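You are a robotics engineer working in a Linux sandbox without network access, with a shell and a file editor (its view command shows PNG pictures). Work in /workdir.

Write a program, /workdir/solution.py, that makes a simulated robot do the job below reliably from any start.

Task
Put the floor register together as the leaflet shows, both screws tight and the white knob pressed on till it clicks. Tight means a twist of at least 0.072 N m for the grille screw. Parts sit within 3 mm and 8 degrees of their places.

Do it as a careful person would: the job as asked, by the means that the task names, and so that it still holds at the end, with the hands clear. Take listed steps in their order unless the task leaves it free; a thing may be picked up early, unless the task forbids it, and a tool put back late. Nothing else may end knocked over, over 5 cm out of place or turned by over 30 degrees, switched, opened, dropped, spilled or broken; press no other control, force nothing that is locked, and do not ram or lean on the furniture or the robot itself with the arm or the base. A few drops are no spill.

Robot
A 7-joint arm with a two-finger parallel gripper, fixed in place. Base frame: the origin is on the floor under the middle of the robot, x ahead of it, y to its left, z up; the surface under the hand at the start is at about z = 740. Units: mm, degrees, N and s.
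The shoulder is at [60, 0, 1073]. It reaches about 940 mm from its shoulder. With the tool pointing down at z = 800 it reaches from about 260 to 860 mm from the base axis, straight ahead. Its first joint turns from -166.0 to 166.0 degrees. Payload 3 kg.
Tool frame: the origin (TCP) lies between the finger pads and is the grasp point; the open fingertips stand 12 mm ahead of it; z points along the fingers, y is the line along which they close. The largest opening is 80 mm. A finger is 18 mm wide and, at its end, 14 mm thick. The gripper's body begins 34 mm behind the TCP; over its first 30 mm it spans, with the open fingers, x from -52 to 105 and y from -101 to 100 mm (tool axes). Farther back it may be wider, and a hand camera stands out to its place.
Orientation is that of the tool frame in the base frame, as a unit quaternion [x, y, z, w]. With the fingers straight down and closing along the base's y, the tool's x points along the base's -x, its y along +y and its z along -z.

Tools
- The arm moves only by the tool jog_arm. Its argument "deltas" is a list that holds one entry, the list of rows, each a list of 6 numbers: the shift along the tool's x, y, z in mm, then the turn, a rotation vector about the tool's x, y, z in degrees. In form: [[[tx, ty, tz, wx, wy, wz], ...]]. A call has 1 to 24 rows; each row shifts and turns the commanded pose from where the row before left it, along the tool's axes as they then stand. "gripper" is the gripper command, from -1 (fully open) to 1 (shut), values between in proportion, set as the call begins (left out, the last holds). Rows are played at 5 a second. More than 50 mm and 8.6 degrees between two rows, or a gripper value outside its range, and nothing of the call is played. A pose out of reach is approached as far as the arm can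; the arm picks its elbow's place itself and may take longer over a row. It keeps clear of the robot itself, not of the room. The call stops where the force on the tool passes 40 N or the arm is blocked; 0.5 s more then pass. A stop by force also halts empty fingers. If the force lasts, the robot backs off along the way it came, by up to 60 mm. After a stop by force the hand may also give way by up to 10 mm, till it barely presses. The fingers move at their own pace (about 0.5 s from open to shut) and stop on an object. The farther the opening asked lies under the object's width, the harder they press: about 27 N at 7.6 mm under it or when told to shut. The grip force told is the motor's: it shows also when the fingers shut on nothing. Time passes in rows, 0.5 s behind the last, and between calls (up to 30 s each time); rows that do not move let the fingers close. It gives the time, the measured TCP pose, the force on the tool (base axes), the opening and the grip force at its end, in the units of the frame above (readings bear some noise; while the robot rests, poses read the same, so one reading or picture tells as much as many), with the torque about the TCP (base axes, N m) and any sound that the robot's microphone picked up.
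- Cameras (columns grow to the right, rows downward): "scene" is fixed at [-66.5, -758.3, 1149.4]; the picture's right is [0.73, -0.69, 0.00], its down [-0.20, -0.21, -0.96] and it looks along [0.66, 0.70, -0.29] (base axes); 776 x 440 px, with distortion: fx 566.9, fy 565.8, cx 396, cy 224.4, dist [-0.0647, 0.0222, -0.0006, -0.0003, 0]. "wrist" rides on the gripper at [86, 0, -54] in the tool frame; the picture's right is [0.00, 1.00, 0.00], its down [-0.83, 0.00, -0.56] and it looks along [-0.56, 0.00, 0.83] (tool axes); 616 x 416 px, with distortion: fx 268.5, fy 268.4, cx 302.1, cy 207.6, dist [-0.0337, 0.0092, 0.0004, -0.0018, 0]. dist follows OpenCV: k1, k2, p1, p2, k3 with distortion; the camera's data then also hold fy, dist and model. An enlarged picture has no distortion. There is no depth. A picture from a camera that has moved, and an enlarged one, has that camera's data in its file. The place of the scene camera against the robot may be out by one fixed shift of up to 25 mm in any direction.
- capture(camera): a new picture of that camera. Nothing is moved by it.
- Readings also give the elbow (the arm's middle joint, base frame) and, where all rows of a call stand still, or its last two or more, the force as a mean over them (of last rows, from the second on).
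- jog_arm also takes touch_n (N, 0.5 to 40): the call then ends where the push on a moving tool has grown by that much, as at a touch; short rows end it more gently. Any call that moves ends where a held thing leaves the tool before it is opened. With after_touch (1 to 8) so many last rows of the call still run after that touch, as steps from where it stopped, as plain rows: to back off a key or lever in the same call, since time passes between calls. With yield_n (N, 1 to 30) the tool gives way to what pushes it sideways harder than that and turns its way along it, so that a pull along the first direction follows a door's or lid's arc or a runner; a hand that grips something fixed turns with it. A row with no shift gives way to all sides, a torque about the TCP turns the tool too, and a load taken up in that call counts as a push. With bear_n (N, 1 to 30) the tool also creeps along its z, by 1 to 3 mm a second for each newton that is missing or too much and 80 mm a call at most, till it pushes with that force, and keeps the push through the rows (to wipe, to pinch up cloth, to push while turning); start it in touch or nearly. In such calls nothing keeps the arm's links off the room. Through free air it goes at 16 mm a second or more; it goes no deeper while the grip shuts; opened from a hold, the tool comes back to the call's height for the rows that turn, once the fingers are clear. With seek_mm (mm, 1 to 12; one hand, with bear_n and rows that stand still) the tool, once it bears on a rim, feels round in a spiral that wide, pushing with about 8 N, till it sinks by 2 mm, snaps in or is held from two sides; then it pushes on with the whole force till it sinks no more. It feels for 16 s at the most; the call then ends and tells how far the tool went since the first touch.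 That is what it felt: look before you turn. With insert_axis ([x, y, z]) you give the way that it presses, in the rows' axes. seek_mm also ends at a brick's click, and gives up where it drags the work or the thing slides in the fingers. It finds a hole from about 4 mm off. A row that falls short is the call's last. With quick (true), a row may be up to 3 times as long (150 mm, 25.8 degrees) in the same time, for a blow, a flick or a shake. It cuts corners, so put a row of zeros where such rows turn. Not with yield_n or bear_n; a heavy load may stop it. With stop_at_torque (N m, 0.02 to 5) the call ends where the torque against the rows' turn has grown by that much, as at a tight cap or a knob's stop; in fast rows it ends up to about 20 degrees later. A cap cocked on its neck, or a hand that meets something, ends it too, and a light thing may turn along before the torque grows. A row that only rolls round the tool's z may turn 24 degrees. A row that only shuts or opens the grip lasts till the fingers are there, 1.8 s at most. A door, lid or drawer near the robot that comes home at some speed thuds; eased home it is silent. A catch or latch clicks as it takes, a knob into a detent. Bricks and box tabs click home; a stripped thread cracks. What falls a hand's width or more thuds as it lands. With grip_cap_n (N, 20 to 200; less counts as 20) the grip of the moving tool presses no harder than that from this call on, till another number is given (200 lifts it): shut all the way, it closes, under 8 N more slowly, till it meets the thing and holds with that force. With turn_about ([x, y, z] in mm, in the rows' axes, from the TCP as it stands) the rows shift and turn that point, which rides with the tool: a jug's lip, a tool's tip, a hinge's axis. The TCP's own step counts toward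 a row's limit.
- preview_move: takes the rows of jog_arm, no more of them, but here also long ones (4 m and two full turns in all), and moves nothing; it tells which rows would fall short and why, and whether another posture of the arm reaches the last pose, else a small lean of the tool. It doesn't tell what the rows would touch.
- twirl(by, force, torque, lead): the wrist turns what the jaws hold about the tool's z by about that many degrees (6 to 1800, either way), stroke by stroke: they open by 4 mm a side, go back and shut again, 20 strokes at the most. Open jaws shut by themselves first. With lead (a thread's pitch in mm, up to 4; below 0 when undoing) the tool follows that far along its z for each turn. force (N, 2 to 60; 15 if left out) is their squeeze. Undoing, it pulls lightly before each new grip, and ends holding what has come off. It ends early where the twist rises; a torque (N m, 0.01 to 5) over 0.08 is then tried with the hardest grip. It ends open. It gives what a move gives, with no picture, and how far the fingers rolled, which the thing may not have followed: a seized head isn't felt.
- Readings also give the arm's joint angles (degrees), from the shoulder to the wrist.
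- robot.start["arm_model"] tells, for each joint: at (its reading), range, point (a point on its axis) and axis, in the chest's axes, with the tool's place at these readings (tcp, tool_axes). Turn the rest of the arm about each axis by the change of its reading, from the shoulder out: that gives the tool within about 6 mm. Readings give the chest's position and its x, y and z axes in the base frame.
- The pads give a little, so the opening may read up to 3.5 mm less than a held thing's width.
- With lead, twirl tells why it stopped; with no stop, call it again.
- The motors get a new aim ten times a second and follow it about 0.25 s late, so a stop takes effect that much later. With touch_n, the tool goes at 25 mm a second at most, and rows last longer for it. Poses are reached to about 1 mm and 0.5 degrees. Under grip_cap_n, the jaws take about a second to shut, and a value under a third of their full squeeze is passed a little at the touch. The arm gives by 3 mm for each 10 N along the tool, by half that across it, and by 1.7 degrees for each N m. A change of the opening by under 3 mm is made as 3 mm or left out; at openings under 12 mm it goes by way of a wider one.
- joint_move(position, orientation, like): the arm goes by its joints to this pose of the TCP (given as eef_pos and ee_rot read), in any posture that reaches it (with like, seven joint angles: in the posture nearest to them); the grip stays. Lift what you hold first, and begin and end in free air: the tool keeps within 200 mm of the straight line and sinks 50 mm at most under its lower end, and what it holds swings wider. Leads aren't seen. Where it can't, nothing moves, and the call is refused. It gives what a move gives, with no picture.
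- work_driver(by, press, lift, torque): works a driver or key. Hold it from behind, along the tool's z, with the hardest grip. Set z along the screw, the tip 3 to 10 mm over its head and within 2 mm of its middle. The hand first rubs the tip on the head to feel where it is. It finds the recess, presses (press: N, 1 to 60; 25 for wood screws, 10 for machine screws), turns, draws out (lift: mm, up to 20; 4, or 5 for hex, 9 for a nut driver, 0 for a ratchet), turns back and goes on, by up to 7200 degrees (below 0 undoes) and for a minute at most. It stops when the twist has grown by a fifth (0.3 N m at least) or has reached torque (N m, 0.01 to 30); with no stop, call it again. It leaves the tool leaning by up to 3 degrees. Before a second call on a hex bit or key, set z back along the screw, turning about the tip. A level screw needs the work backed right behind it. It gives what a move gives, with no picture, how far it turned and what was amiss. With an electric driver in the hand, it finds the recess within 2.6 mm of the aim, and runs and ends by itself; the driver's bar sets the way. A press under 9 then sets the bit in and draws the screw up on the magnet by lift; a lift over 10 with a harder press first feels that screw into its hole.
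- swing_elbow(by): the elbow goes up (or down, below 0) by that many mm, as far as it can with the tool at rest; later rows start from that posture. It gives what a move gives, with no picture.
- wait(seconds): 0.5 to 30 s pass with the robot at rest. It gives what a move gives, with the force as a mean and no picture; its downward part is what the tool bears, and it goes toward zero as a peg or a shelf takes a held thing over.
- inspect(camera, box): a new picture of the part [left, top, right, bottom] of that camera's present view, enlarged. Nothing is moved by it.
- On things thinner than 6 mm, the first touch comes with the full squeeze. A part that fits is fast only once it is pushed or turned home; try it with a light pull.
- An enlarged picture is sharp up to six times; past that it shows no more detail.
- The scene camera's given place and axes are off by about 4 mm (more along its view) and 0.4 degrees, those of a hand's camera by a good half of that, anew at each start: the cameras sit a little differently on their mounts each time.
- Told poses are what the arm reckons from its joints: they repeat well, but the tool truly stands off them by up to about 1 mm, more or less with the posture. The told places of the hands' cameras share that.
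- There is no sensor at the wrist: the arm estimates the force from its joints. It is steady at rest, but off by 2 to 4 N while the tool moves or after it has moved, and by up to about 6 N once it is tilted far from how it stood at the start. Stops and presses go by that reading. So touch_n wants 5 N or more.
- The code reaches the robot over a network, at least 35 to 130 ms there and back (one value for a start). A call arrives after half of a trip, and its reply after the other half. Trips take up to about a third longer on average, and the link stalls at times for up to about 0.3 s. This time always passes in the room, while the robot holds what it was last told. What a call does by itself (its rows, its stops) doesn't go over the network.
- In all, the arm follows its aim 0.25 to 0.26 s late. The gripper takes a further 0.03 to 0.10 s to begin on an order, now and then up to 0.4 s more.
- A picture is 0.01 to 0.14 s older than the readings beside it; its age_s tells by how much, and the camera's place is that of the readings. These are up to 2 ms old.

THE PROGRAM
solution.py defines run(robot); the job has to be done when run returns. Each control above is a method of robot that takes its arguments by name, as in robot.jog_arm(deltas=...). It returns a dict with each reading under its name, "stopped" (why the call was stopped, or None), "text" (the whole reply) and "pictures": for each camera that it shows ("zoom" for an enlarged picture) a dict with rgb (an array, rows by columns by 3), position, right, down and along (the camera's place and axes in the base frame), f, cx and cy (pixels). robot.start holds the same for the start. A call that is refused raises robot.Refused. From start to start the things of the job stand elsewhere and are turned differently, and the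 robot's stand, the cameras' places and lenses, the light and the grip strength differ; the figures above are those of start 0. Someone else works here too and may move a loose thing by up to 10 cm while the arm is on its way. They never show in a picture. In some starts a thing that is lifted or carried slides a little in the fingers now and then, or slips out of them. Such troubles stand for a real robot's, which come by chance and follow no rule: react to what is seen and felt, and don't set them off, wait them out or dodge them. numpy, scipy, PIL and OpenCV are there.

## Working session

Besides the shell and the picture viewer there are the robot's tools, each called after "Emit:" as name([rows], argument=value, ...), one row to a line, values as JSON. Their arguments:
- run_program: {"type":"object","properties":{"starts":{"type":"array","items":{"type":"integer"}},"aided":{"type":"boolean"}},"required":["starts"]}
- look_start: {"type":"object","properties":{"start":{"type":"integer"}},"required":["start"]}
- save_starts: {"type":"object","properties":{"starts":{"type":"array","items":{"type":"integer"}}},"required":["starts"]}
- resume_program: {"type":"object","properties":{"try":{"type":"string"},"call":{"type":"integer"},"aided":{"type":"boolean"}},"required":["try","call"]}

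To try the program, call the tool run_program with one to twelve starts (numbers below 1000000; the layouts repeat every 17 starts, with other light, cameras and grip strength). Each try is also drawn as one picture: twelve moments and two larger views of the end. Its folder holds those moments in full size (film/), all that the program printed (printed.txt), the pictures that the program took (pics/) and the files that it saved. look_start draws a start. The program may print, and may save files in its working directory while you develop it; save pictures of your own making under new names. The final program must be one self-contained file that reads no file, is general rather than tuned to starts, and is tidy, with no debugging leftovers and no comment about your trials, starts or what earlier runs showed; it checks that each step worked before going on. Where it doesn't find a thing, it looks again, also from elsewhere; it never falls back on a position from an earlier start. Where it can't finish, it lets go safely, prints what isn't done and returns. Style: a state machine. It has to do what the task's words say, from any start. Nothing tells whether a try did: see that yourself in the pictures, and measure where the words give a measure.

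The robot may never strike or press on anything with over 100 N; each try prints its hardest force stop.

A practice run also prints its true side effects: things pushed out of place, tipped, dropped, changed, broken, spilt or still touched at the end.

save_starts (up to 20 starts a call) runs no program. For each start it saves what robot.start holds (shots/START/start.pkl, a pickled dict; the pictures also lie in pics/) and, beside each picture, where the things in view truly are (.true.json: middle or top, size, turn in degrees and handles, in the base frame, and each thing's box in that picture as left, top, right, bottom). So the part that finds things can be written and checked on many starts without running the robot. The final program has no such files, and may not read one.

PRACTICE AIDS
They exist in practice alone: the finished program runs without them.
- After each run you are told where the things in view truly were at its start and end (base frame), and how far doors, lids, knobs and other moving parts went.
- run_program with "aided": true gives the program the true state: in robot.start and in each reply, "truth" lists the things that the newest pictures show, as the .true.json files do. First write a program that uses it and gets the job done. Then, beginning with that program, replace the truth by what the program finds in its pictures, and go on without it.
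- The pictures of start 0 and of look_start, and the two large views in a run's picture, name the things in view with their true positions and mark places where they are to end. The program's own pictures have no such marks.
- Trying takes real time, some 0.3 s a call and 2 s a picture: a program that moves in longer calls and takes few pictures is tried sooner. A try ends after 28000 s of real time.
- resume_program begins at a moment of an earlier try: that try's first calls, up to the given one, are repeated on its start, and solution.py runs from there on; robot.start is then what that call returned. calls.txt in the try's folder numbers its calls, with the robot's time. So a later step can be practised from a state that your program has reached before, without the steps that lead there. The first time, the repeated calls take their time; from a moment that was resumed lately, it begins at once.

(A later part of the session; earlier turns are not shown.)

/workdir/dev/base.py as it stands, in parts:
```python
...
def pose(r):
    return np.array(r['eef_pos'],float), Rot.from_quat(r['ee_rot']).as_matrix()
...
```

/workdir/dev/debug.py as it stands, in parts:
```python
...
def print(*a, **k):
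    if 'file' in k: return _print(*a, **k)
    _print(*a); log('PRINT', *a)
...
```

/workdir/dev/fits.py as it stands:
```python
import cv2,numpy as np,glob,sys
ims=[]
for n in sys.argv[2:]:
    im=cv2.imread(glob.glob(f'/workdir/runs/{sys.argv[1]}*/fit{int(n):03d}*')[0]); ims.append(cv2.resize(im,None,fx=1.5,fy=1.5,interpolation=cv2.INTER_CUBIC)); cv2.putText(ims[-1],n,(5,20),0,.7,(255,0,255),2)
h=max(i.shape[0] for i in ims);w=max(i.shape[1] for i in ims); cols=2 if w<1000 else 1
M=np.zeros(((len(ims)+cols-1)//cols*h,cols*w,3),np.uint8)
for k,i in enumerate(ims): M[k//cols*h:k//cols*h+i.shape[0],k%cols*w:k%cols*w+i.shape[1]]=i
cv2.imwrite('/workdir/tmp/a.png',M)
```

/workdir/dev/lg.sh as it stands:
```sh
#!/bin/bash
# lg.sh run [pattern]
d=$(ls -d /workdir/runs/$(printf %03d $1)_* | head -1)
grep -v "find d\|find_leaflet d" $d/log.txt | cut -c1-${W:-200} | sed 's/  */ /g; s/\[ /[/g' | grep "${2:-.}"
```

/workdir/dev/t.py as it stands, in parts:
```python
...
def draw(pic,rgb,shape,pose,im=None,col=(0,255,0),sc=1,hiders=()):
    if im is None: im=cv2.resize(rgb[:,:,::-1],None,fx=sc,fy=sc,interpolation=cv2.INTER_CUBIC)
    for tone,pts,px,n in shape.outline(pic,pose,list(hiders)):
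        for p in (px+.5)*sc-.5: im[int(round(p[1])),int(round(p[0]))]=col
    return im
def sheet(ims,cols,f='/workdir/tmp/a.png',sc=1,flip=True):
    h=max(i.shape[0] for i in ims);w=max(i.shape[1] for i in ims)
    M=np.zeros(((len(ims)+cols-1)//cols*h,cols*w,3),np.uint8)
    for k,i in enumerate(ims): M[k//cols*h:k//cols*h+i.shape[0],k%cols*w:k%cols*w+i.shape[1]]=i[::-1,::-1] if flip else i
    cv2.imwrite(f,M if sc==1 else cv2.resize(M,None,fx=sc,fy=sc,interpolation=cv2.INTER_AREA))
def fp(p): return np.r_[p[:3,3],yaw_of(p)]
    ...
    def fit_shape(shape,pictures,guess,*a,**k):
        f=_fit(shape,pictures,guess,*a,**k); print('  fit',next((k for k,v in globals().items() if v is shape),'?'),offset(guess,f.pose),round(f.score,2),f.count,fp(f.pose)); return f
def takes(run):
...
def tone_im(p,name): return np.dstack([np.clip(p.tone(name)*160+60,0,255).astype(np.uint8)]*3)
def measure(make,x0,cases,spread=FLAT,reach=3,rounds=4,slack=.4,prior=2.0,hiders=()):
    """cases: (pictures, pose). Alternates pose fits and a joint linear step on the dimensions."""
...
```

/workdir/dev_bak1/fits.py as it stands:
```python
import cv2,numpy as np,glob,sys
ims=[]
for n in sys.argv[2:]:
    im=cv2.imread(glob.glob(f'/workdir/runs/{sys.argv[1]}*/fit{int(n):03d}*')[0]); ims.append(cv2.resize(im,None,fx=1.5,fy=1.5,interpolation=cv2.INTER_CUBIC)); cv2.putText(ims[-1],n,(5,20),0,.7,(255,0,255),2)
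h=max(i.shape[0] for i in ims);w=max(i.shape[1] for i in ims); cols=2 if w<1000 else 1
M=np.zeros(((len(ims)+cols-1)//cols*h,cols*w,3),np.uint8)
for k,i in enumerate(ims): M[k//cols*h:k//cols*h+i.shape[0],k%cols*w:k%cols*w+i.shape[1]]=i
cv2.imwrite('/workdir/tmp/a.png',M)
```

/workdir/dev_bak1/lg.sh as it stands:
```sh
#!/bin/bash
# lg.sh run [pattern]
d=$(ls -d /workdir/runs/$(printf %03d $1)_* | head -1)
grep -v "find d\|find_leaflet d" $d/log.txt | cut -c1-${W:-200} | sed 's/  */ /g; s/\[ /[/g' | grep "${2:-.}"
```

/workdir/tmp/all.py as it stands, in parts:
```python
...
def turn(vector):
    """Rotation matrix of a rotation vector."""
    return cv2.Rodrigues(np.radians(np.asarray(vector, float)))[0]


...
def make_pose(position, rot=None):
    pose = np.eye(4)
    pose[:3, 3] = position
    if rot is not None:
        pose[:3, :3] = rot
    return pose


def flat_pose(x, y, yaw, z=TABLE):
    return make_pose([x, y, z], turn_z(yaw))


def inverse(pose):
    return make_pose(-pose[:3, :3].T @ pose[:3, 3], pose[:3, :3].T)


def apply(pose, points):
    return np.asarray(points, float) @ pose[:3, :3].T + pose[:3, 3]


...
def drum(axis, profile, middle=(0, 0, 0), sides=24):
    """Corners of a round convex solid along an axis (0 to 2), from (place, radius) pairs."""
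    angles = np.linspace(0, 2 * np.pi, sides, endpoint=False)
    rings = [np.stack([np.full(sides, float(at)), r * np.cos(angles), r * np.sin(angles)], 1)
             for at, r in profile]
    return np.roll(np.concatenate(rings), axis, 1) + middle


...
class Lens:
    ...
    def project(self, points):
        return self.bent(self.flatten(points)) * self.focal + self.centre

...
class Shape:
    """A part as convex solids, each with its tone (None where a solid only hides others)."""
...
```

```bash
cd /workdir && W=330 dev/lg.sh 39 | head -120
```

```text
[360 0s] STEP take_screw
[366 715s] fit#1 SCREW locate_screw[0.99, 0.99, 0.75, 0.99] d [0.87 0.66 -3.41 -0. -35.46 -6.29] score 0.99 n 316 at [394.21 -169.53 743.54] -156.0
[366 715s] locate [223.25 -155.81 3.19] -> (array([220.69, -150.12, 3.54]), array([-0.9 , -0.4 , -0.16]))
[369 718s] fit#2 SCREW refit d [0.69 0.06 0. 0. -0. -0.22] score 0.99 n 197 at [393.61 -169.87 744.29] -156.2
[370 720s] grip 18 -> 17.9 0.0
[372 723s] feel [-0. -0. -21.] False h 28.0 aim [0.27 0.07 0.66] F [0.3, -0.8, 2.2]
[373 724s] settle 1 miss [0.36 0.02 0.8 -0.2 -0.06 -0.28] aim [0.36 0.02 0.8 ] j [15. 23. -34. 149. -2. 26. -40.]
[374 727s] jog_arm {'touch_n': 6} -> stopped in row 11: the force on the tool changed by as much as was asked; the commanded pose now lies on the row's line, as far along as the tool got [394.4 -169.4 754.5] F [0.3 -0.4 2.3] w 17.9 
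[374 727s] feel [-0. -0. -16.5] True h 14.5 aim [0. 0. 0.] F [0.3, -0.4, 2.3]
[375 728s] grip 0 -> 7.9 30.6
[376 730s] STEP insert_screw
[380 739s] settle 3 miss [0.36 0.72 0.52 0.16 -0.32 0.03] aim [0.88 0.56 0.45] j [36. 25. -8. 128. 7. 28. -68.]
[383 744s] fit#3 HOLE find_hole[0.91, 0.91, 0.5] d [-0.17 -2.47 0. 0. 0. 0. ] score 0.91 n 85 at [544.7 212.51 801. ] 0.0
[387 748s] fit#4 ? check_hold[1.0, 0.89, 0.59, 1.0] d [-0.85 0.11 0.13 0. -3.94 0.06] score 1.00 n 128 at [544.94 215.94 811.66] -91.8
[387 748s] held screw [-1.67 -0.1 8.98] x [3.94 -0.06 57.16] y [-0. -57.3 -0.06]
[387 748s] fit#5 HOLE find_hole[0.87, 0.87, 0.22] d [-0.15 -2.53 0. 0. 0. 0. ] score 0.87 n 62 at [544.72 212.46 801. ] 0.0
[389 751s] settle 2 miss [-0.31 -0.12 -0.52 0.11 0.11 -0.06] aim [0.67 0.56 0.06] j [29. 21. -5. 132. 12. 26. -77.]
[390 754s] jog_arm {'touch_n': 5} -> stopped in row 14: the force on the tool changed by as much as was asked; the commanded pose now lies on the row's line, as far along as the tool got [544.4 209.7 816.9] F [-0.2 -1.1 1.1] w 7.9 
[390 754s] feel [-0. -0. -17.] True h 76.9 aim [0. 0. 0.] F [-0.2, -1.1, 1.1]
[390 754s] depth 10.940152683358178 [-0.27 -0.42 -10.94]
[391 756s] grip 18 -> 17.9 0.2
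[393 758s] STEP run_in_screw
[396 763s] settle 2 miss [0.02 0.19 0.3 0.06 -0.1 0.18] aim [0.04 0.38 0.6 ] j [35. 22. -11. 131. 8. 28. -49.]
[397 766s] jog_arm {'touch_n': 6} -> stopped in row 11: the force on the tool changed by as much as was asked; the commanded pose now lies on the row's line, as far along as the tool got [544.3 212.7 813.2] F [1. -1.1 2.7] w 23.8 
[397 766s] feel [-0. -0. -16.] True h 73.2 aim [0. 0. 0.] F [1.0, -1.1, 2.7]
[399 826s] twirl {'by': 1800, 'force': 15} -> None [544.5 213.2 813.2] F [-1. -2. 1.2] w 15.0 ... mean force: [-0.92, -1.9, 1.16] | torque: [0.03, -0.04, 0.12] | finger_force: 0.0 | joint angles: [55.3, 27.0, -29.0, 130.1, 28.0, 28.4, 119.2] | fingers rolled: 1080.0 | strokes: 7
[400 893s] twirl {'by': 1170.0, 'force': 15} -> None [544.1 212.8 813.7] F [-0.8 -0.7 0.1] w 15.6 ... mean force: [-1.03, -0.87, 0.24] | torque: [-0.23, 0.02, -0.07] | finger_force: 0.0 | joint angles: [59.7, 28.4, -33.3, 129.5, 31.6, 30.3, 118.4] | fingers rolled: 1080.0 | strokes: 7
[405 902s] fit#6 HEAD measure_head[0.94, 0.94, 0.93] d [0. 1.01 -0.74 0. 0. 0. ] score 0.94 n 108 at [543.97 213.47 803. ] 0.0
[405 902s] STEP take_driver
[408 907s] fit#7 DRIVER_CAPS refit d [0.36 1.08 0. 0. -0. -0.96] score 0.84 n 100 at [322.6 -213.43 756.16] -85.4
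[412 918s] feel [-0. -0. -57.] False h 19.4 aim [0.62 -1.24 0.99] F [-1.3, -1.5, -1.3]
[414 920s] settle 2 miss [-0.45 0.33 -0.42 -0.3 -0.16 0.02] aim [0.12 -0.8 0.79] j [16. 27. -42. 154. -125. 22. 9.]
[415 922s] grip 0 -> 33.0 30.5
[416 924s] STEP align_driver
[419 936s] jog_arm {'touch_n': 5} -> stopped in row 19: the force on the tool changed by as much as was asked; the commanded pose now lies on the row's line, as far along as the tool got [288.1 -298.7 904.1] F [-0.1 -2.2 -0.4] w 33.0 
[419 936s] feel [-0. -0. -40.] True h 164.1 aim [0. 0. 0.] F [-0.1, -2.2, -0.4]
[423 949s] jog_arm {'touch_n': 5} -> stopped in row 19: the force on the tool changed by as much as was asked; the commanded pose now lies on the row's line, as far along as the tool got [341.6 -280.2 915. ] F [-0.7 -2.2 0.8] w 31.5 
[423 949s] feel [-0. -0. -40.] True h 175.0 aim [0. 0. 0.] F [-0.7, -2.2, 0.8]
[426 952s] fit#8 BIT measure_bit[0.26, 0.27, 0.27, 0.27, 0.3, 0.3] d [0. 0.02 -5.94 0. 0. 0. ] score 0.66 n 29 at [340.42 -280.35 784.5 ] -79.3
[426 952s] bit [1.44 0.02 175. ] [1.44 0.02 175. ] 0.47168331750468756
[426 952s] STEP tighten_screw
[429 956s] fit#9 HEAD tighten_screw d [0. -1.02 -0.26 0. 0. 0. ] score 1.00 n 60 at [544.03 -113.63 802.52] 0.0
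[431 959s] settle 2 miss [0.19 0.47 -0.32 0.1 0.06 0.1 ] aim [-0.49 1.24 0.56] j [23. -3. -36. 134. -2. 48. -70.]
[432 962s] jog_arm {'touch_n': 5} -> stopped in row 11: the force on the tool changed by as much as was asked; the commanded pose now lies on the row's line, as far along as the tool got [545.4 -112.5 976.9] F [-1.4 -1.1 2.8] w 31.5 
[432 962s] feel [-0. -0. -16.] True h 236.9 aim [0. 0. 0.] F [-1.4, -1.1, 2.8]
[432 962s] touch over top [0.43 0.22 -2.62]
[433 964s] settle 1 miss [0.33 -0.44 0.08 0.1 0.06 0.1 ] aim [0.33 -0.44 0.08] j [22. -3. -35. 135. -2. 48. -70.]
[434 982s] work_driver {'by': 1440, 'press': 10, 'lift': 4, 'torque': 0.15} -> the twist has grown [543.3 -112.9 976.8] F [-1. -1.9 1.4] w 31.5 ... torque: [0.16, -0.08, 0.05] | finger_force: 31.0 | joint angles: [20.5, -2.0, -33.7, 135.9, -1.3, 45.0, -46.2] | turned: 5.0 | stopped: the twist has grown
[434 982s] tip height [0.76 -2.3 0.8 ]
[436 986s] STEP align_driver
[438 993s] jog_arm {'touch_n': 5} -> stopped in row 20: the force on the tool changed by as much as was asked; the commanded pose now lies on the row's line, as far along as the tool got [646. -168.6 914.7] F [-1. -2.4 1.4] w 31.5 
[438 993s] feel [-0. -0. -40.] True h 174.7 aim [0. 0. 0.] F [-1.0, -2.4, 1.4]
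[441 996s] fit#10 BIT measure_bit[0.29, 0.26, 0.23, 0.27, 0.3, 0.3] d [0. 0.52 -0.64 0. 0. 0. ] score 0.86 n 29 at [643.69 -169.37 784.9 ] -74.9
[441 996s] bit [2.14 0.52 174.7 ] [2.14 0.52 174.7 ] 0.700659091205608
[441 996s] STEP tighten_screw
[444 1002s] fit#11 HEAD tighten_screw d [0. -1.28 -0.11 0. 0. 0. ] score 1.00 n 60 at [543.86 212.18 803. ] 0.0
[449 1008s] settle 5 miss [0.85 0.9 0.3 0. -0.16 -0.13] aim [1.54 0.32 -0.78] j [35. 3. -11. 128. 1. 50. -68.]
[450 1011s] jog_arm {'touch_n': 5} -> stopped in row 11: the force on the tool changed by as much as was asked; the commanded pose now lies on the row's line, as far along as the tool got [544.8 215.1 977.5] F [-0.3 -1.5 1.1] w 31.5 
[450 1011s] feel [-0. -0. -16.] True h 237.5 aim [0. 0. 0.] F [-0.3, -1.5, 1.1]
[450 1011s] touch over top [0.23 0.03 -2.19]
[451 1012s] settle 1 miss [-0.53 -0.04 -0.1 0.16 0.33 0.03] aim [-0.53 -0.04 -0.1 ] j [35. 3. -11. 128. 1. 49. -68.]
[452 1032s] work_driver {'by': 1440, 'press': 10, 'lift': 4, 'torque': 0.15} -> the twist has grown [545. 212.1 976.6] F [-0.8 -1.4 0. ] w 31.5 ... torque: [0.02, -0.13, -0.01] | finger_force: 31.1 | joint angles: [34.2, 3.7, -10.8, 129.1, 1.9, 47.0, -46.4] | turned: 5.0 | stopped: the twist has grown
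[452 1032s] tip height [-1.16 -2.16 0.89]
[454 1036s] STEP return_driver
[457 1047s] jog_arm {'touch_n': 5} -> stopped in row 20: the force on the tool changed by as much as was asked; the commanded pose now lies on the row's line, as far along as the tool got [328.1 -275.6 872.2] F [-1.7 -1.2 -0.3] w 31.5 
[457 1047s] feel [-0. -0. -40.] True h 132.2 aim [0. 0. 0.] F [-1.7, -1.2, -0.3]
[459 1057s] jog_arm {'touch_n': 12} -> stopped in row 14: the force on the tool changed by as much as was asked; the commanded pose now lies on the row's line, as far along as the tool got [321.4 -217.6 755.2] F [-0.4 -0.7 -1.4] w 31.9 
[459 1057s] feel [-0. -0. -20.] True h 15.2 aim [0. 0. 0.] F [-0.4, -0.7, -1.4]
[460 1058s] grip 50 -> 49.8 0.1
[462 1061s] STEP take_knob
[465 1068s] fit#12 KNOB refit d [0.91 2.62 0. 0. 0. 0. ] score 0.36 n 122 at [725.2 -287.37 740. ] -89.7
[465 1068s] TROUBLE take_knob the knob is not where it was
[465 1068s] PRINT take_knob: the knob is not where it was
[467 1071s] STEP take_knob
[476 1084s] SURVEY False [('block', 291, -54, 0), ('stand', 379, 21, 179), ('tie bar', 1, 0, -180), ('grille', -1, 0, 0), ('head', 162, 1, 90), ('head', -161, 0, 90), ('driver', 265, -222, 5), ('leaflet', 6, 156, -1), ('knob', 336, 178, 0)]
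[479 1091s] fit#19 KNOB refit d [2.35 3.22 0. 0. 0. 0. ] score 0.35 n 121 at [725.32 -287.41 740. ] -90.0
[479 1091s] TROUBLE take_knob the knob is not where it was
[479 1091s] PRINT take_knob: the knob is not where it was
[481 1094s] STEP take_knob
[490 1107s] SURVEY False [('block', 291, -54, 0), ('stand', 379, 21, 179), ('tie bar', 1, 0, -180), ('grille', -1, 0, 0), ('head', 162, 1, 90), ('head', -161, 0, 90), ('driver', 265, -222, 5), ('leaflet', 6, 156, -1), ('knob', 337, 178, 0)]
[493 1114s] fit#26 KNOB refit d [2.25 2.52 0. 0. 0. 0. ] score 0.35 n 122 at [725.26 -287.72 740. ] -89.7
[493 1114s] TROUBLE take_knob the knob is not where it was
[493 1114s] PRINT take_knob: the knob is not where it was
[495 1117s] STEP take_knob
[504 1130s] SURVEY False [('block', 291, -54, 0), ('stand', 379, 21, 179), ('tie bar', 1, 0, -180), ('grille', -1, 0, 0), ('head', 162, 1, 90), ('head', -161, 0, 90), ('driver', 265, -222, 5), ('leaflet', 7, 156, -1), ('knob', 336, 178, 0)]
[507 1138s] fit#33 KNOB refit d [2.81 3.45 0. 0. 0. 0. ] score 0.36 n 122 at [725.51 -287.62 740. ] -90.1
[507 1138s] TROUBLE take_knob the knob is not where it was
[507 1138s] PRINT take_knob: the knob is not where it was
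[509 1141s] STEP take_knob
[518 1154s] SURVEY False [('block', 291, -54, 0), ('stand', 379, 21, 179), ('tie bar', 1, 0, -180), ('grille', -1, 0, 0), ('head', 162, 1, 90), ('head', -161, 0, 90), ('driver', 265, -222, 5), ('leaflet', 6, 156, -1), ('knob', 337, 179, 0)]
[521 1161s] fit#40 KNOB refit d [2.09 2.49 0. 0. 0. 0. ] score 0.37 n 122 at [725.33 -287.62 740. ] -90.0
[521 1161s] TROUBLE take_knob the knob is not where it was
[521 1161s] PRINT take_knob: the knob is not where it was
[523 1164s] STEP take_knob
[532 1177s] SURVEY False [('block', 291, -54, 0), ('stand', 379, 21, 179), ('tie bar', 1, 0, -180), ('grille', -1, 0, 0), ('head', 162, 1, 90), ('head', -161, 0, 90), ('driver', 265, -222, 5), ('leaflet', 6, 156, -1), ('knob', 336, 178, 0)]
[535 1184s] fit#47 KNOB refit d [2.88 3.31 0. 0. 0. 0. ] score 0.36 n 122 at [725.41 -287.68 740. ] -90.3
[535 1184s] TROUBLE take_knob the knob is not where it was
[535 1184s] PRINT take_knob: the knob is not where it was
[537 1187s] STEP take_knob
[546 1200s] SURVEY False [('block', 291, -54, 0), ('stand', 379, 21, 179), ('tie bar', 1, 0, -180), ('grille', -1, 0, 0), ('head', 162, 1, 90), ('head', -161, 0, 90), ('driver', 265, -222, 5), ('leaflet', 6, 156, -1), ('knob', 335, 177, 0)]
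[549 1208s] fit#54 KNOB refit d [3.46 4.1 0. 0. 0. 0. ] score 0.36 n 121 at [725.72 -287.65 740. ] -89.9
[549 1208s] TROUBLE take_knob the knob is not where it was
[549 1208s] PRINT take_knob: the knob is not where it was
```

View /workdir/runs/039_start1/film.png

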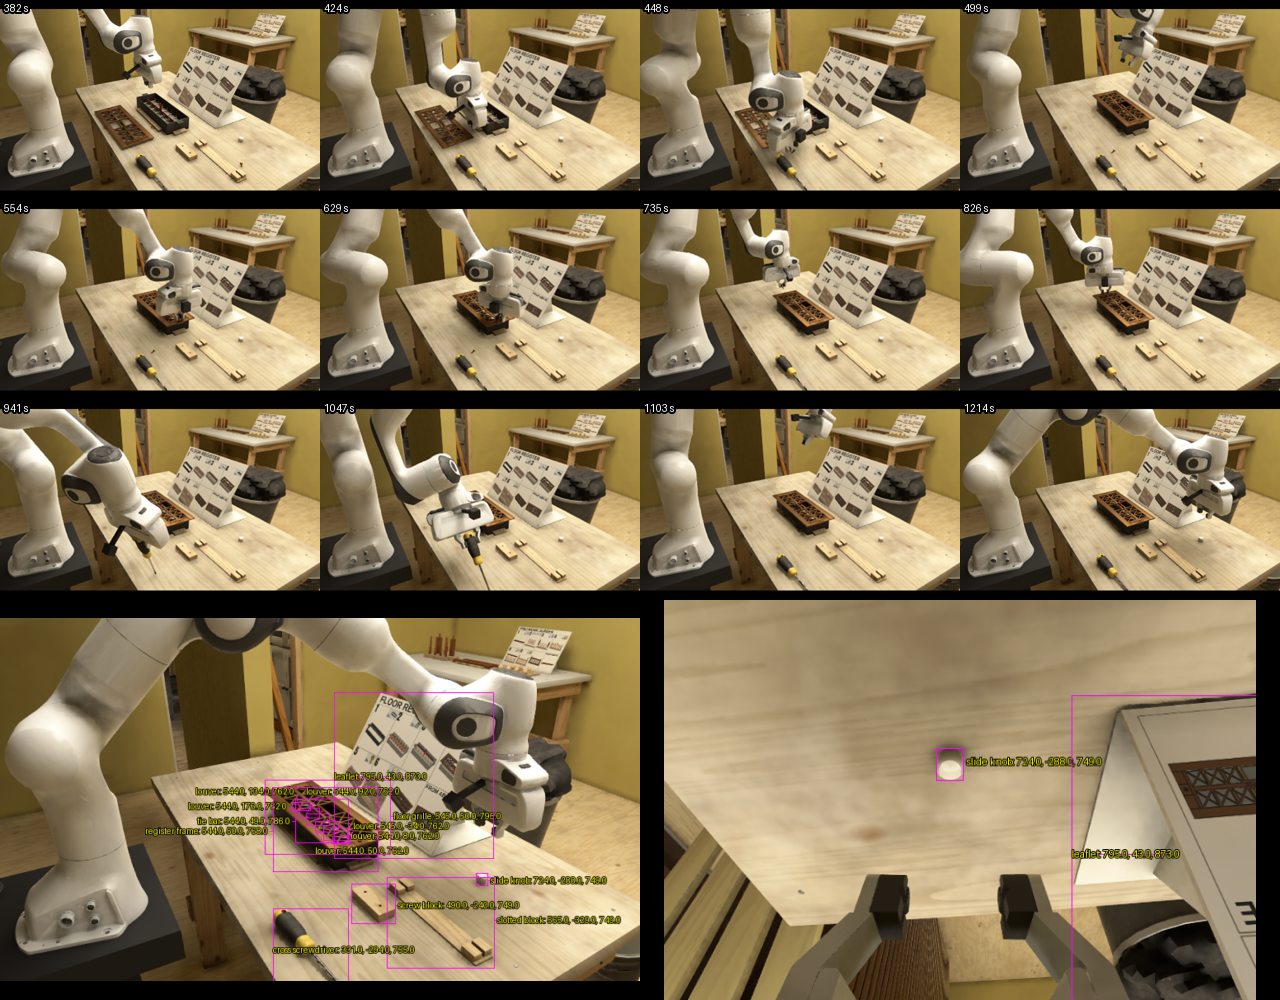

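```bash
cd /workdir && python3 dev/fits.py 039 12 8 10 9; cat dev/t.py
```

```text
"""offline harness"""
import pickle,glob,json,os,sys,time
import numpy as np
np.set_printoptions(precision=2,suppress=True,linewidth=170)
open('/workdir/tmp/all.py','w').write(''.join(open(_f).read() for _f in sorted(glob.glob('/workdir/dev/p[0-9]_*.py')))); exec(compile(open('/workdir/tmp/all.py').read(),'/workdir/tmp/all.py','exec'))
def told_cam(c): return make_pose(c['position'],Rotation.from_matrix(np.stack([c['right'],c['down'],c['along']],1)).as_matrix())
def data(s):
    d=pickle.load(open(f'/workdir/runs/019_start{s}/data.pkl','rb'))
    for l in d['log']:
        l['shot']=dict(l['cam'],rgb=cv2.imdecode(l['jpg'],1)); l['hand']=make_pose(l['eef'],Rotation.from_quat(l['rot']).as_matrix())
    return d
def loadshot(f):
    c=json.load(open(f.replace('.png','.json'))); c['rgb']=cv2.imread(f)[:,:,::-1].copy(); return c
def draw(pic,rgb,shape,pose,im=None,col=(0,255,0),sc=1,hiders=()):
    if im is None: im=cv2.resize(rgb[:,:,::-1],None,fx=sc,fy=sc,interpolation=cv2.INTER_CUBIC)
    for tone,pts,px,n in shape.outline(pic,pose,list(hiders)):
        for p in (px+.5)*sc-.5: im[int(round(p[1])),int(round(p[0]))]=col
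    return im
def sheet(ims,cols,f='/workdir/tmp/a.png',sc=1,flip=True):
    h=max(i.shape[0] for i in ims);w=max(i.shape[1] for i in ims)
    M=np.zeros(((len(ims)+cols-1)//cols*h,cols*w,3),np.uint8)
    for k,i in enumerate(ims): M[k//cols*h:k//cols*h+i.shape[0],k%cols*w:k%cols*w+i.shape[1]]=i[::-1,::-1] if flip else i
    cv2.imwrite(f,M if sc==1 else cv2.resize(M,None,fx=sc,fy=sc,interpolation=cv2.INTER_AREA))
def fp(p): return np.r_[p[:3,3],yaw_of(p)]
def calibrate(shot,mount,width):
    tips=Shape(*[('dark',apply(inverse(mount),t)) for t in fingertips(width)],sharp=lambda p:(lambda q:(abs(q[:,1])<width/2+8)&(q[:,2]>-6))(apply(mount,p)))
    p=Picture(shot,np.eye(4)); f=fit_shape(tips,[p],np.eye(4),(3,3,4,0,0,.3),3,slack=.25)
    return mount@inverse(f.pose),f,p,tips
def prep(s):
    d=data(s); L=d['log']; M0=inverse(L[0]['hand'])@told_cam(L[0]['cam'])
    l=[l for l in L if l['tag']=='tile'][0]; M,f,_,_=calibrate(l['shot'],M0,l['width'])
    F=[t for t in d['truth'] if t['name']=='register frame'][0]; F0=flat_pose(*F['centre'][:2],F['yaw'])
    for l in L: l['pic']=Picture(l['shot'],l['hand']@M,hiders=[apply(l['hand'],c) for c in finger_solids(l['width'])])
    p=L[1]['pic']; g=apply(F0,np.stack(np.meshgrid(np.arange(-450,450,10.),np.arange(-250,100,10.),[0]),-1).reshape(-1,3)); px=p.project(g); px=px[p.shows(px)]
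    tint=[float(np.median(sample(h,px))) for h in p.hues()]
    for l in L: l['pic'].tint=tint
    d['F']=F0; d['M']=M; d['tag']=lambda t:[l for l in L if l['tag']==t]; d['T']=lambda n:[t for t in d['truth'] if t['name']==n]
    return d
NOM=make_pose([86,0,-54],np.array([[0,1,0],[-.8273,0,-.5618],[-.5618,0,.8273]]).T)
def state(f):
    S=pickle.load(open(f,'rb')); job=Job.__new__(Job); vars(job).update(S['st'])
    job.bench=Bench(S['bench'][0]); job.bench.things=[Thing(*t) for t in S['bench'][1]]; job.held=S['held'] and Thing(*S['held'])
    job.arm=Arm.__new__(Arm); job.arm.aim=job.arm.pose=S['aim']; job.arm.shoulder=S['shoulder']; job.arm.width=30
    job.camera=Camera.__new__(Camera); vars(job.camera).update(S['cam']); return job
def pic(job,f,w):
    c=loadshot(f); hand=told_cam(c)@inverse(NOM); return Picture(c,hand@job.camera.mount,job.camera.tint,[apply(hand,q) for q in finger_solids(w)])
def show(job): print([(t.kind,*apply(inverse(job.bench.pose),t.place)[:2].round().astype(int).tolist(),round(wrap(yaw_of(t.pose)-yaw_of(job.bench.pose)))) for t in job.bench.things[2:]])
_fit=fit_shape
def verbose():
    global fit_shape
    def fit_shape(shape,pictures,guess,*a,**k):
        f=_fit(shape,pictures,guess,*a,**k); print('  fit',next((k for k,v in globals().items() if v is shape),'?'),offset(guess,f.pose),round(f.score,2),f.count,fp(f.pose)); return f
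def takes(run):
    run=glob.glob(f'/workdir/runs/{run:03d}_*')[0] if isinstance(run,int) else run
    T=pickle.load(open(run+'/takes.pkl','rb')); out=[]
    files=[f for f in sorted(glob.glob(run+'/pics/*.png'),key=lambda f:int(os.path.basename(f).split('_')[0])) if 'scene' not in f and not os.path.basename(f).startswith('000')]
    for t,f in zip(T,files[-len(T):]):
        c=loadshot(f); p=Picture(c,t['pose'],t['tint'],t['hiders']); p.rgb=c['rgb']; p.file=f
        for k in ('call','hand','width','mount','who','step'): setattr(p,k,t[k])
        out.append(p)
    return out
def truth(start):
    seen={}
    for f in glob.glob(f'/workdir/shots/{start%17}/pics/*.true.json'):
        j=json.load(open(f)); j=j if isinstance(j,list) else j.get('things',j)
        for t in j: seen[(t['name'],tuple(np.round(t.get('centre',t.get('top')))))]=t
    return list(seen.values())
def tone_im(p,name): return np.dstack([np.clip(p.tone(name)*160+60,0,255).astype(np.uint8)]*3)
def measure(make,x0,cases,spread=FLAT,reach=3,rounds=4,slack=.4,prior=2.0,hiders=()):
    """cases: (pictures, pose). Alternates pose fits and a joint linear step on the dimensions."""
    x=np.array(x0,float); poses=[c[1] for c in cases]; free=np.flatnonzero(spread); n=len(x)
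    for r in range(rounds):
        shape=make(*x); H=np.eye(n)/prior**2; g=(np.array(x0)-x)/prior**2; scores=[]
        for i,(pics,_) in enumerate(cases):
            f=_fit(shape,pics,poses[i],spread,reach,hiders,slack); poses[i]=pose=f.pose; scores.append(round(f.score,2)); J=[];R=[];W=[]
            for p in pics:
                sc=p.pixels_per_mm(apply(pose,shape.middle)); placed=shape.placed(pose)
                idx=[k for k,(t,_) in enumerate(shape.solids) if t]
                for tone,pts,px,nm in shape.outline(p,pose,list(hiders)):
                    k=min(idx,key=lambda k:np.abs(depth_in(p.hull(placed[k])[0],p.flatten(apply(pose,pts)))).mean())
                    gaps,falls=find_edges(p.tone(tone),px,nm,max(2,1.5*sc),1.5); fl=p.flatten(apply(pose,pts)); d0=depth_in(p.hull(placed[k])[0],fl)
                    cols=[(depth_in(p.hull(make(*(x+.05*np.eye(n)[j])).placed(pose)[k])[0],fl)-d0)*p.focal[0]/.05/sc for j in range(n)]
                    cols+=[((p.project(apply(nudged(pose,.01*np.eye(6)[j]),pts))-px)*nm).sum(1)*100/sc for j in free]
                    J.append(np.stack(cols,1)); R.append(gaps/sc); W.append(np.clip(falls/.3-.2,0,1)/(1+(gaps/sc/.8)**2)**2)
            J,R,W=map(np.concatenate,(J,R,W)); A=(J.T*W)@J; b=J.T@(W*R); D=np.linalg.inv(A[n:,n:]+np.diag(np.array(spread,float)[free]**-2))
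            H+=A[:n,:n]-A[:n,n:]@D@A[n:,:n]; g+=b[:n]-A[:n,n:]@D@b[n:]
        x+=np.linalg.solve(H,g); print(r,x,scores)
    return x,poses
```

View /workdir/tmp/a.png

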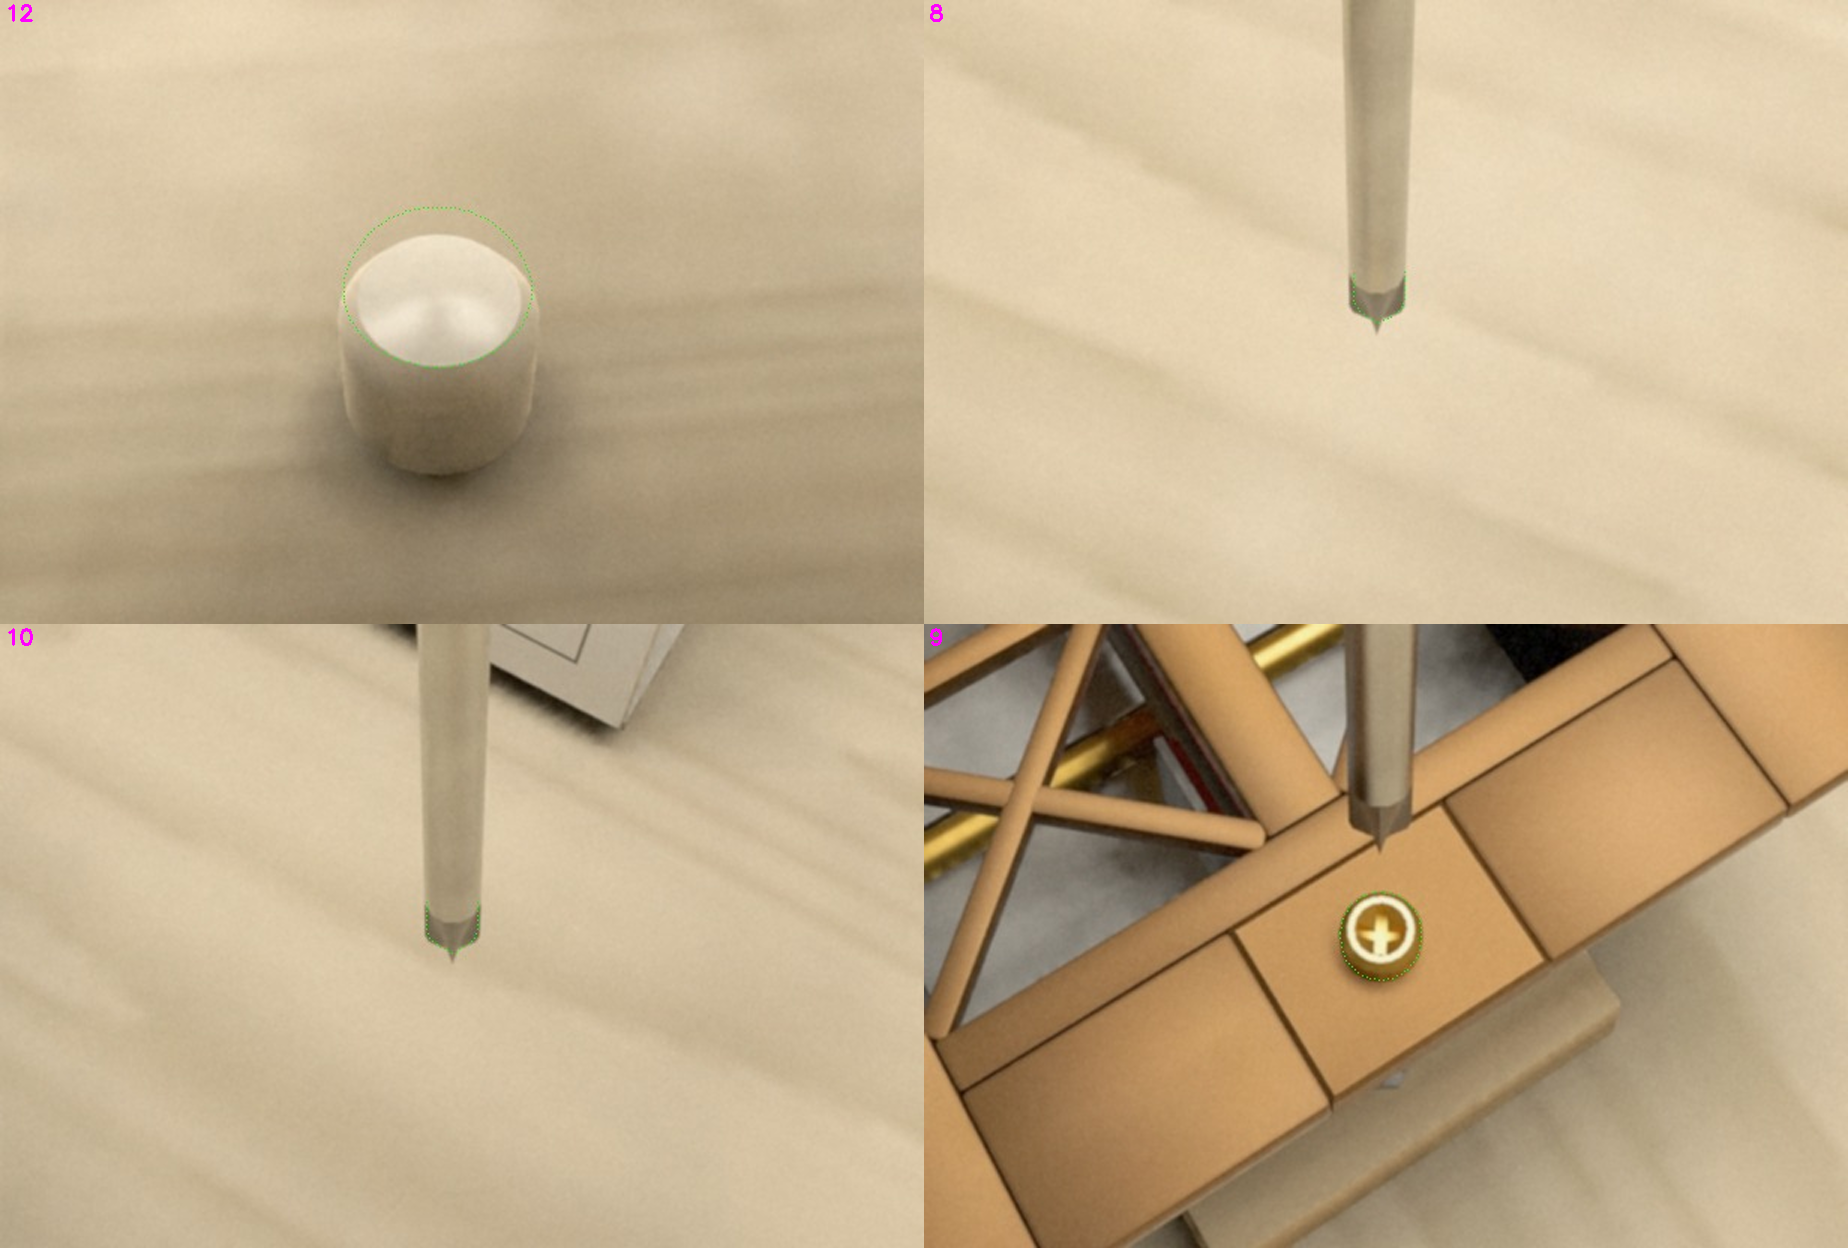

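```bash
cd /workdir && cat > tmp/k.py <<'E'
exec(open('/workdir/dev/t.py').read())
T=takes(39)
for i,p in enumerate(T): print(i,p.call,p.who,p.step,os.path.basename(p.file))
ks=[p for p in T if p.who=='close_up' and p.step=='take_knob']
mk=lambda r,z,r2,z2: Shape(("pale",drum(2,[(z,r),(z2,r2)])))
x,poses=measure(mk,[8,17,4,18],[([p],flat_pose(725,-288,0)) for p in ks],(8,8,0,0,0,0),3,5,prior=1.0)
print([fp(q) for q in poses])
ims=[draw(p,p.rgb,mk(*x),q) for p,q in zip(ks[:2],poses)]+[tone_im(p,'pale') for p in ks[:2]]
sheet(ims,2)
E
python3 tmp/k.py
```

```text
0 363 snap take_screw 414_zoom.png
1 366 snap take_screw 417_zoom.png
2 369 snap take_screw 420_zoom.png
3 383 snap insert_screw 435_zoom.png
4 387 snap insert_screw 439_zoom.png
5 405 snap run_in_screw 459_zoom.png
6 408 snap take_driver 462_zoom.png
7 426 snap align_driver 481_zoom.png
8 429 snap tighten_screw 484_zoom.png
9 441 snap align_driver 497_zoom.png
10 444 snap tighten_screw 500_zoom.png
11 465 close_up take_knob 522_zoom.png
12 470 survey take_knob 527_wrist.png
13 473 survey take_knob 530_wrist.png
14 476 survey take_knob 533_wrist.png
15 479 close_up take_knob 536_zoom.png
16 484 survey take_knob 541_wrist.png
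17 487 survey take_knob 545_wrist.png
18 490 survey take_knob 548_wrist.png
19 493 close_up take_knob 551_zoom.png
20 498 survey take_knob 556_wrist.png
21 501 survey take_knob 559_wrist.png
22 504 survey take_knob 562_wrist.png
23 507 close_up take_knob 565_zoom.png
24 512 survey take_knob 570_wrist.png
25 515 survey take_knob 573_wrist.png
26 518 survey take_knob 576_wrist.png
27 521 close_up take_knob 580_zoom.png
28 526 survey take_knob 585_wrist.png
29 529 survey take_knob 588_wrist.png
30 532 survey take_knob 591_wrist.png
31 535 close_up take_knob 594_zoom.png
32 540 survey take_knob 599_wrist.png
33 543 survey take_knob 602_wrist.png
34 546 survey take_knob 605_wrist.png
35 549 close_up take_knob 608_zoom.png
0 [ 8.05 17.02  4.   18.  ] [0.96, 0.97, 0.96, 0.95, 0.94, 0.97, 0.97]
1 [ 8.06 17.    4.   18.  ] [0.99, 0.97, 0.99, 0.96, 0.96, 0.96, 0.97]
2 [ 8.06 17.    4.   18.  ] [0.99, 0.97, 1.0, 0.96, 0.96, 0.96, 0.97]
3 [ 8.06 17.    4.   18.  ] [0.99, 0.97, 1.0, 0.96, 0.96, 0.96, 0.97]
4 [ 8.06 17.    4.   18.  ] [0.99, 0.97, 1.0, 0.96, 0.96, 0.96, 0.97]
[array([ 722.84, -287.2 ,  740.  ,    0.  ]), array([ 722.98, -287.07,  740.  ,    0.  ]), array([ 722.91, -287.47,  740.  ,    0.  ]), array([ 723.17, -287.22,  740.  ,    0.  ]), array([ 723.01, -287.1 ,  740.  ,    0.  ]), array([ 723.15, -287.05,  740.  ,    0.  ]), array([ 723.41, -287.18,  740.  ,    0.  ])]
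```

View /workdir/tmp/a.png

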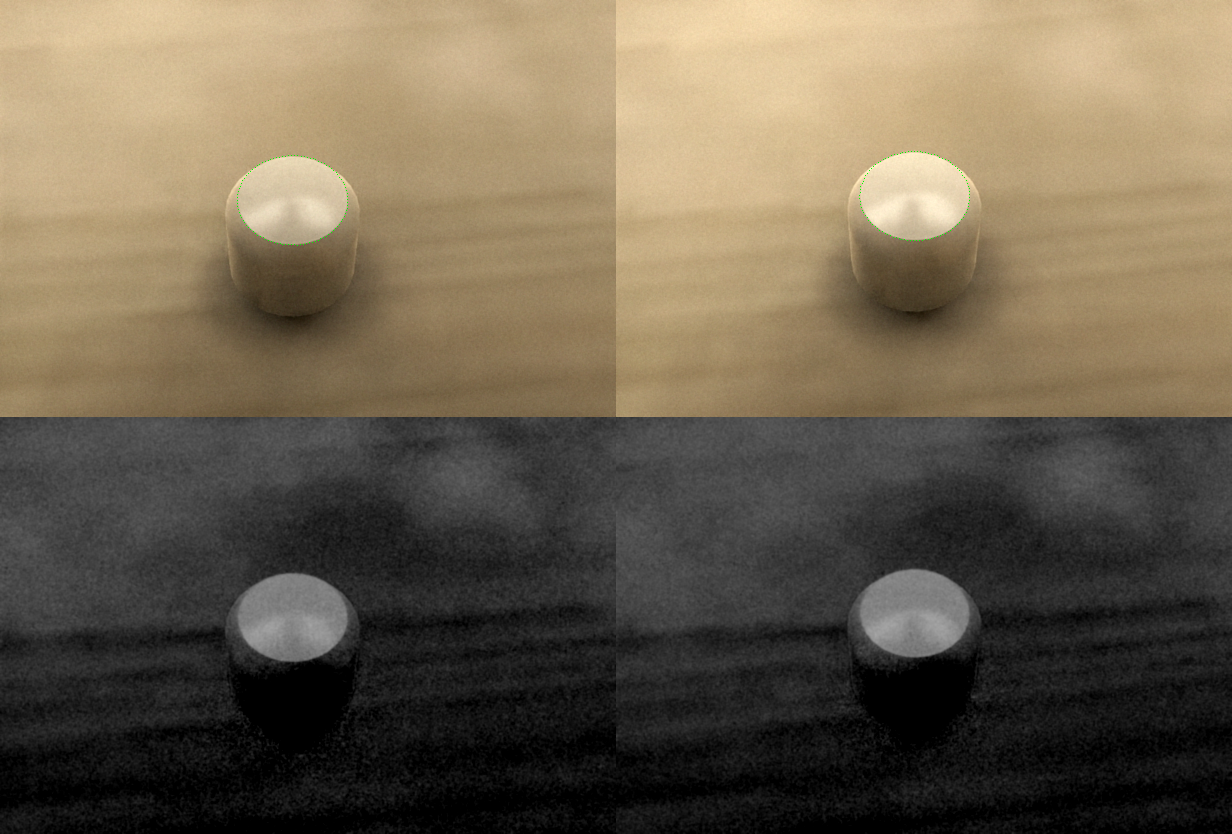

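```bash
cd /workdir && cat > tmp/k.py <<'E'
exec(open('/workdir/dev/t.py').read())
T=takes(39)
ims=[]
for p,L,x0 in ((T[7],175.0,1.44),(T[9],174.7,2.14)):
    c=p.project(apply(p.hand,[x0,0,L])).astype(int)
    for S,dx in ((7.5,0),(10.5,1.1)):
        B=Shape((None, drum(0, [(-100, 2.7), (-S-9, 2.7)])),("shade", drum(0, [(-S-8, 2.8), (-S, 2.8)])),("shade", drum(0, [(-S, 1.6), (0, 0.1)])))
        f=fit_shape(B,[p],p.hand@make_pose([x0+dx,0,L],turn([0,-90,0])),(0,1.5,1,0,0,0),1.5,slack=.3)
        print(S,apply(inverse(p.hand),f.pose[:3,3]),f.score,f.count)
        im=draw(p,p.rgb,B,f.pose,sc=6); ims.append(im[6*(c[1]-35):6*(c[1]+45),6*(c[0]-40):6*(c[0]+40)])
sheet(ims,2)
E
python3 tmp/k.py
```

```text
7.5 [  1.47  -0.02 175.  ] 0.6428571428571429 28
10.5 [  2.56   0.21 175.  ] 1.0 31
7.5 [  1.68   0.13 174.7 ] 0.6428571428571429 28
10.5 [  2.82   0.43 174.7 ] 0.9032258064516129 31
```

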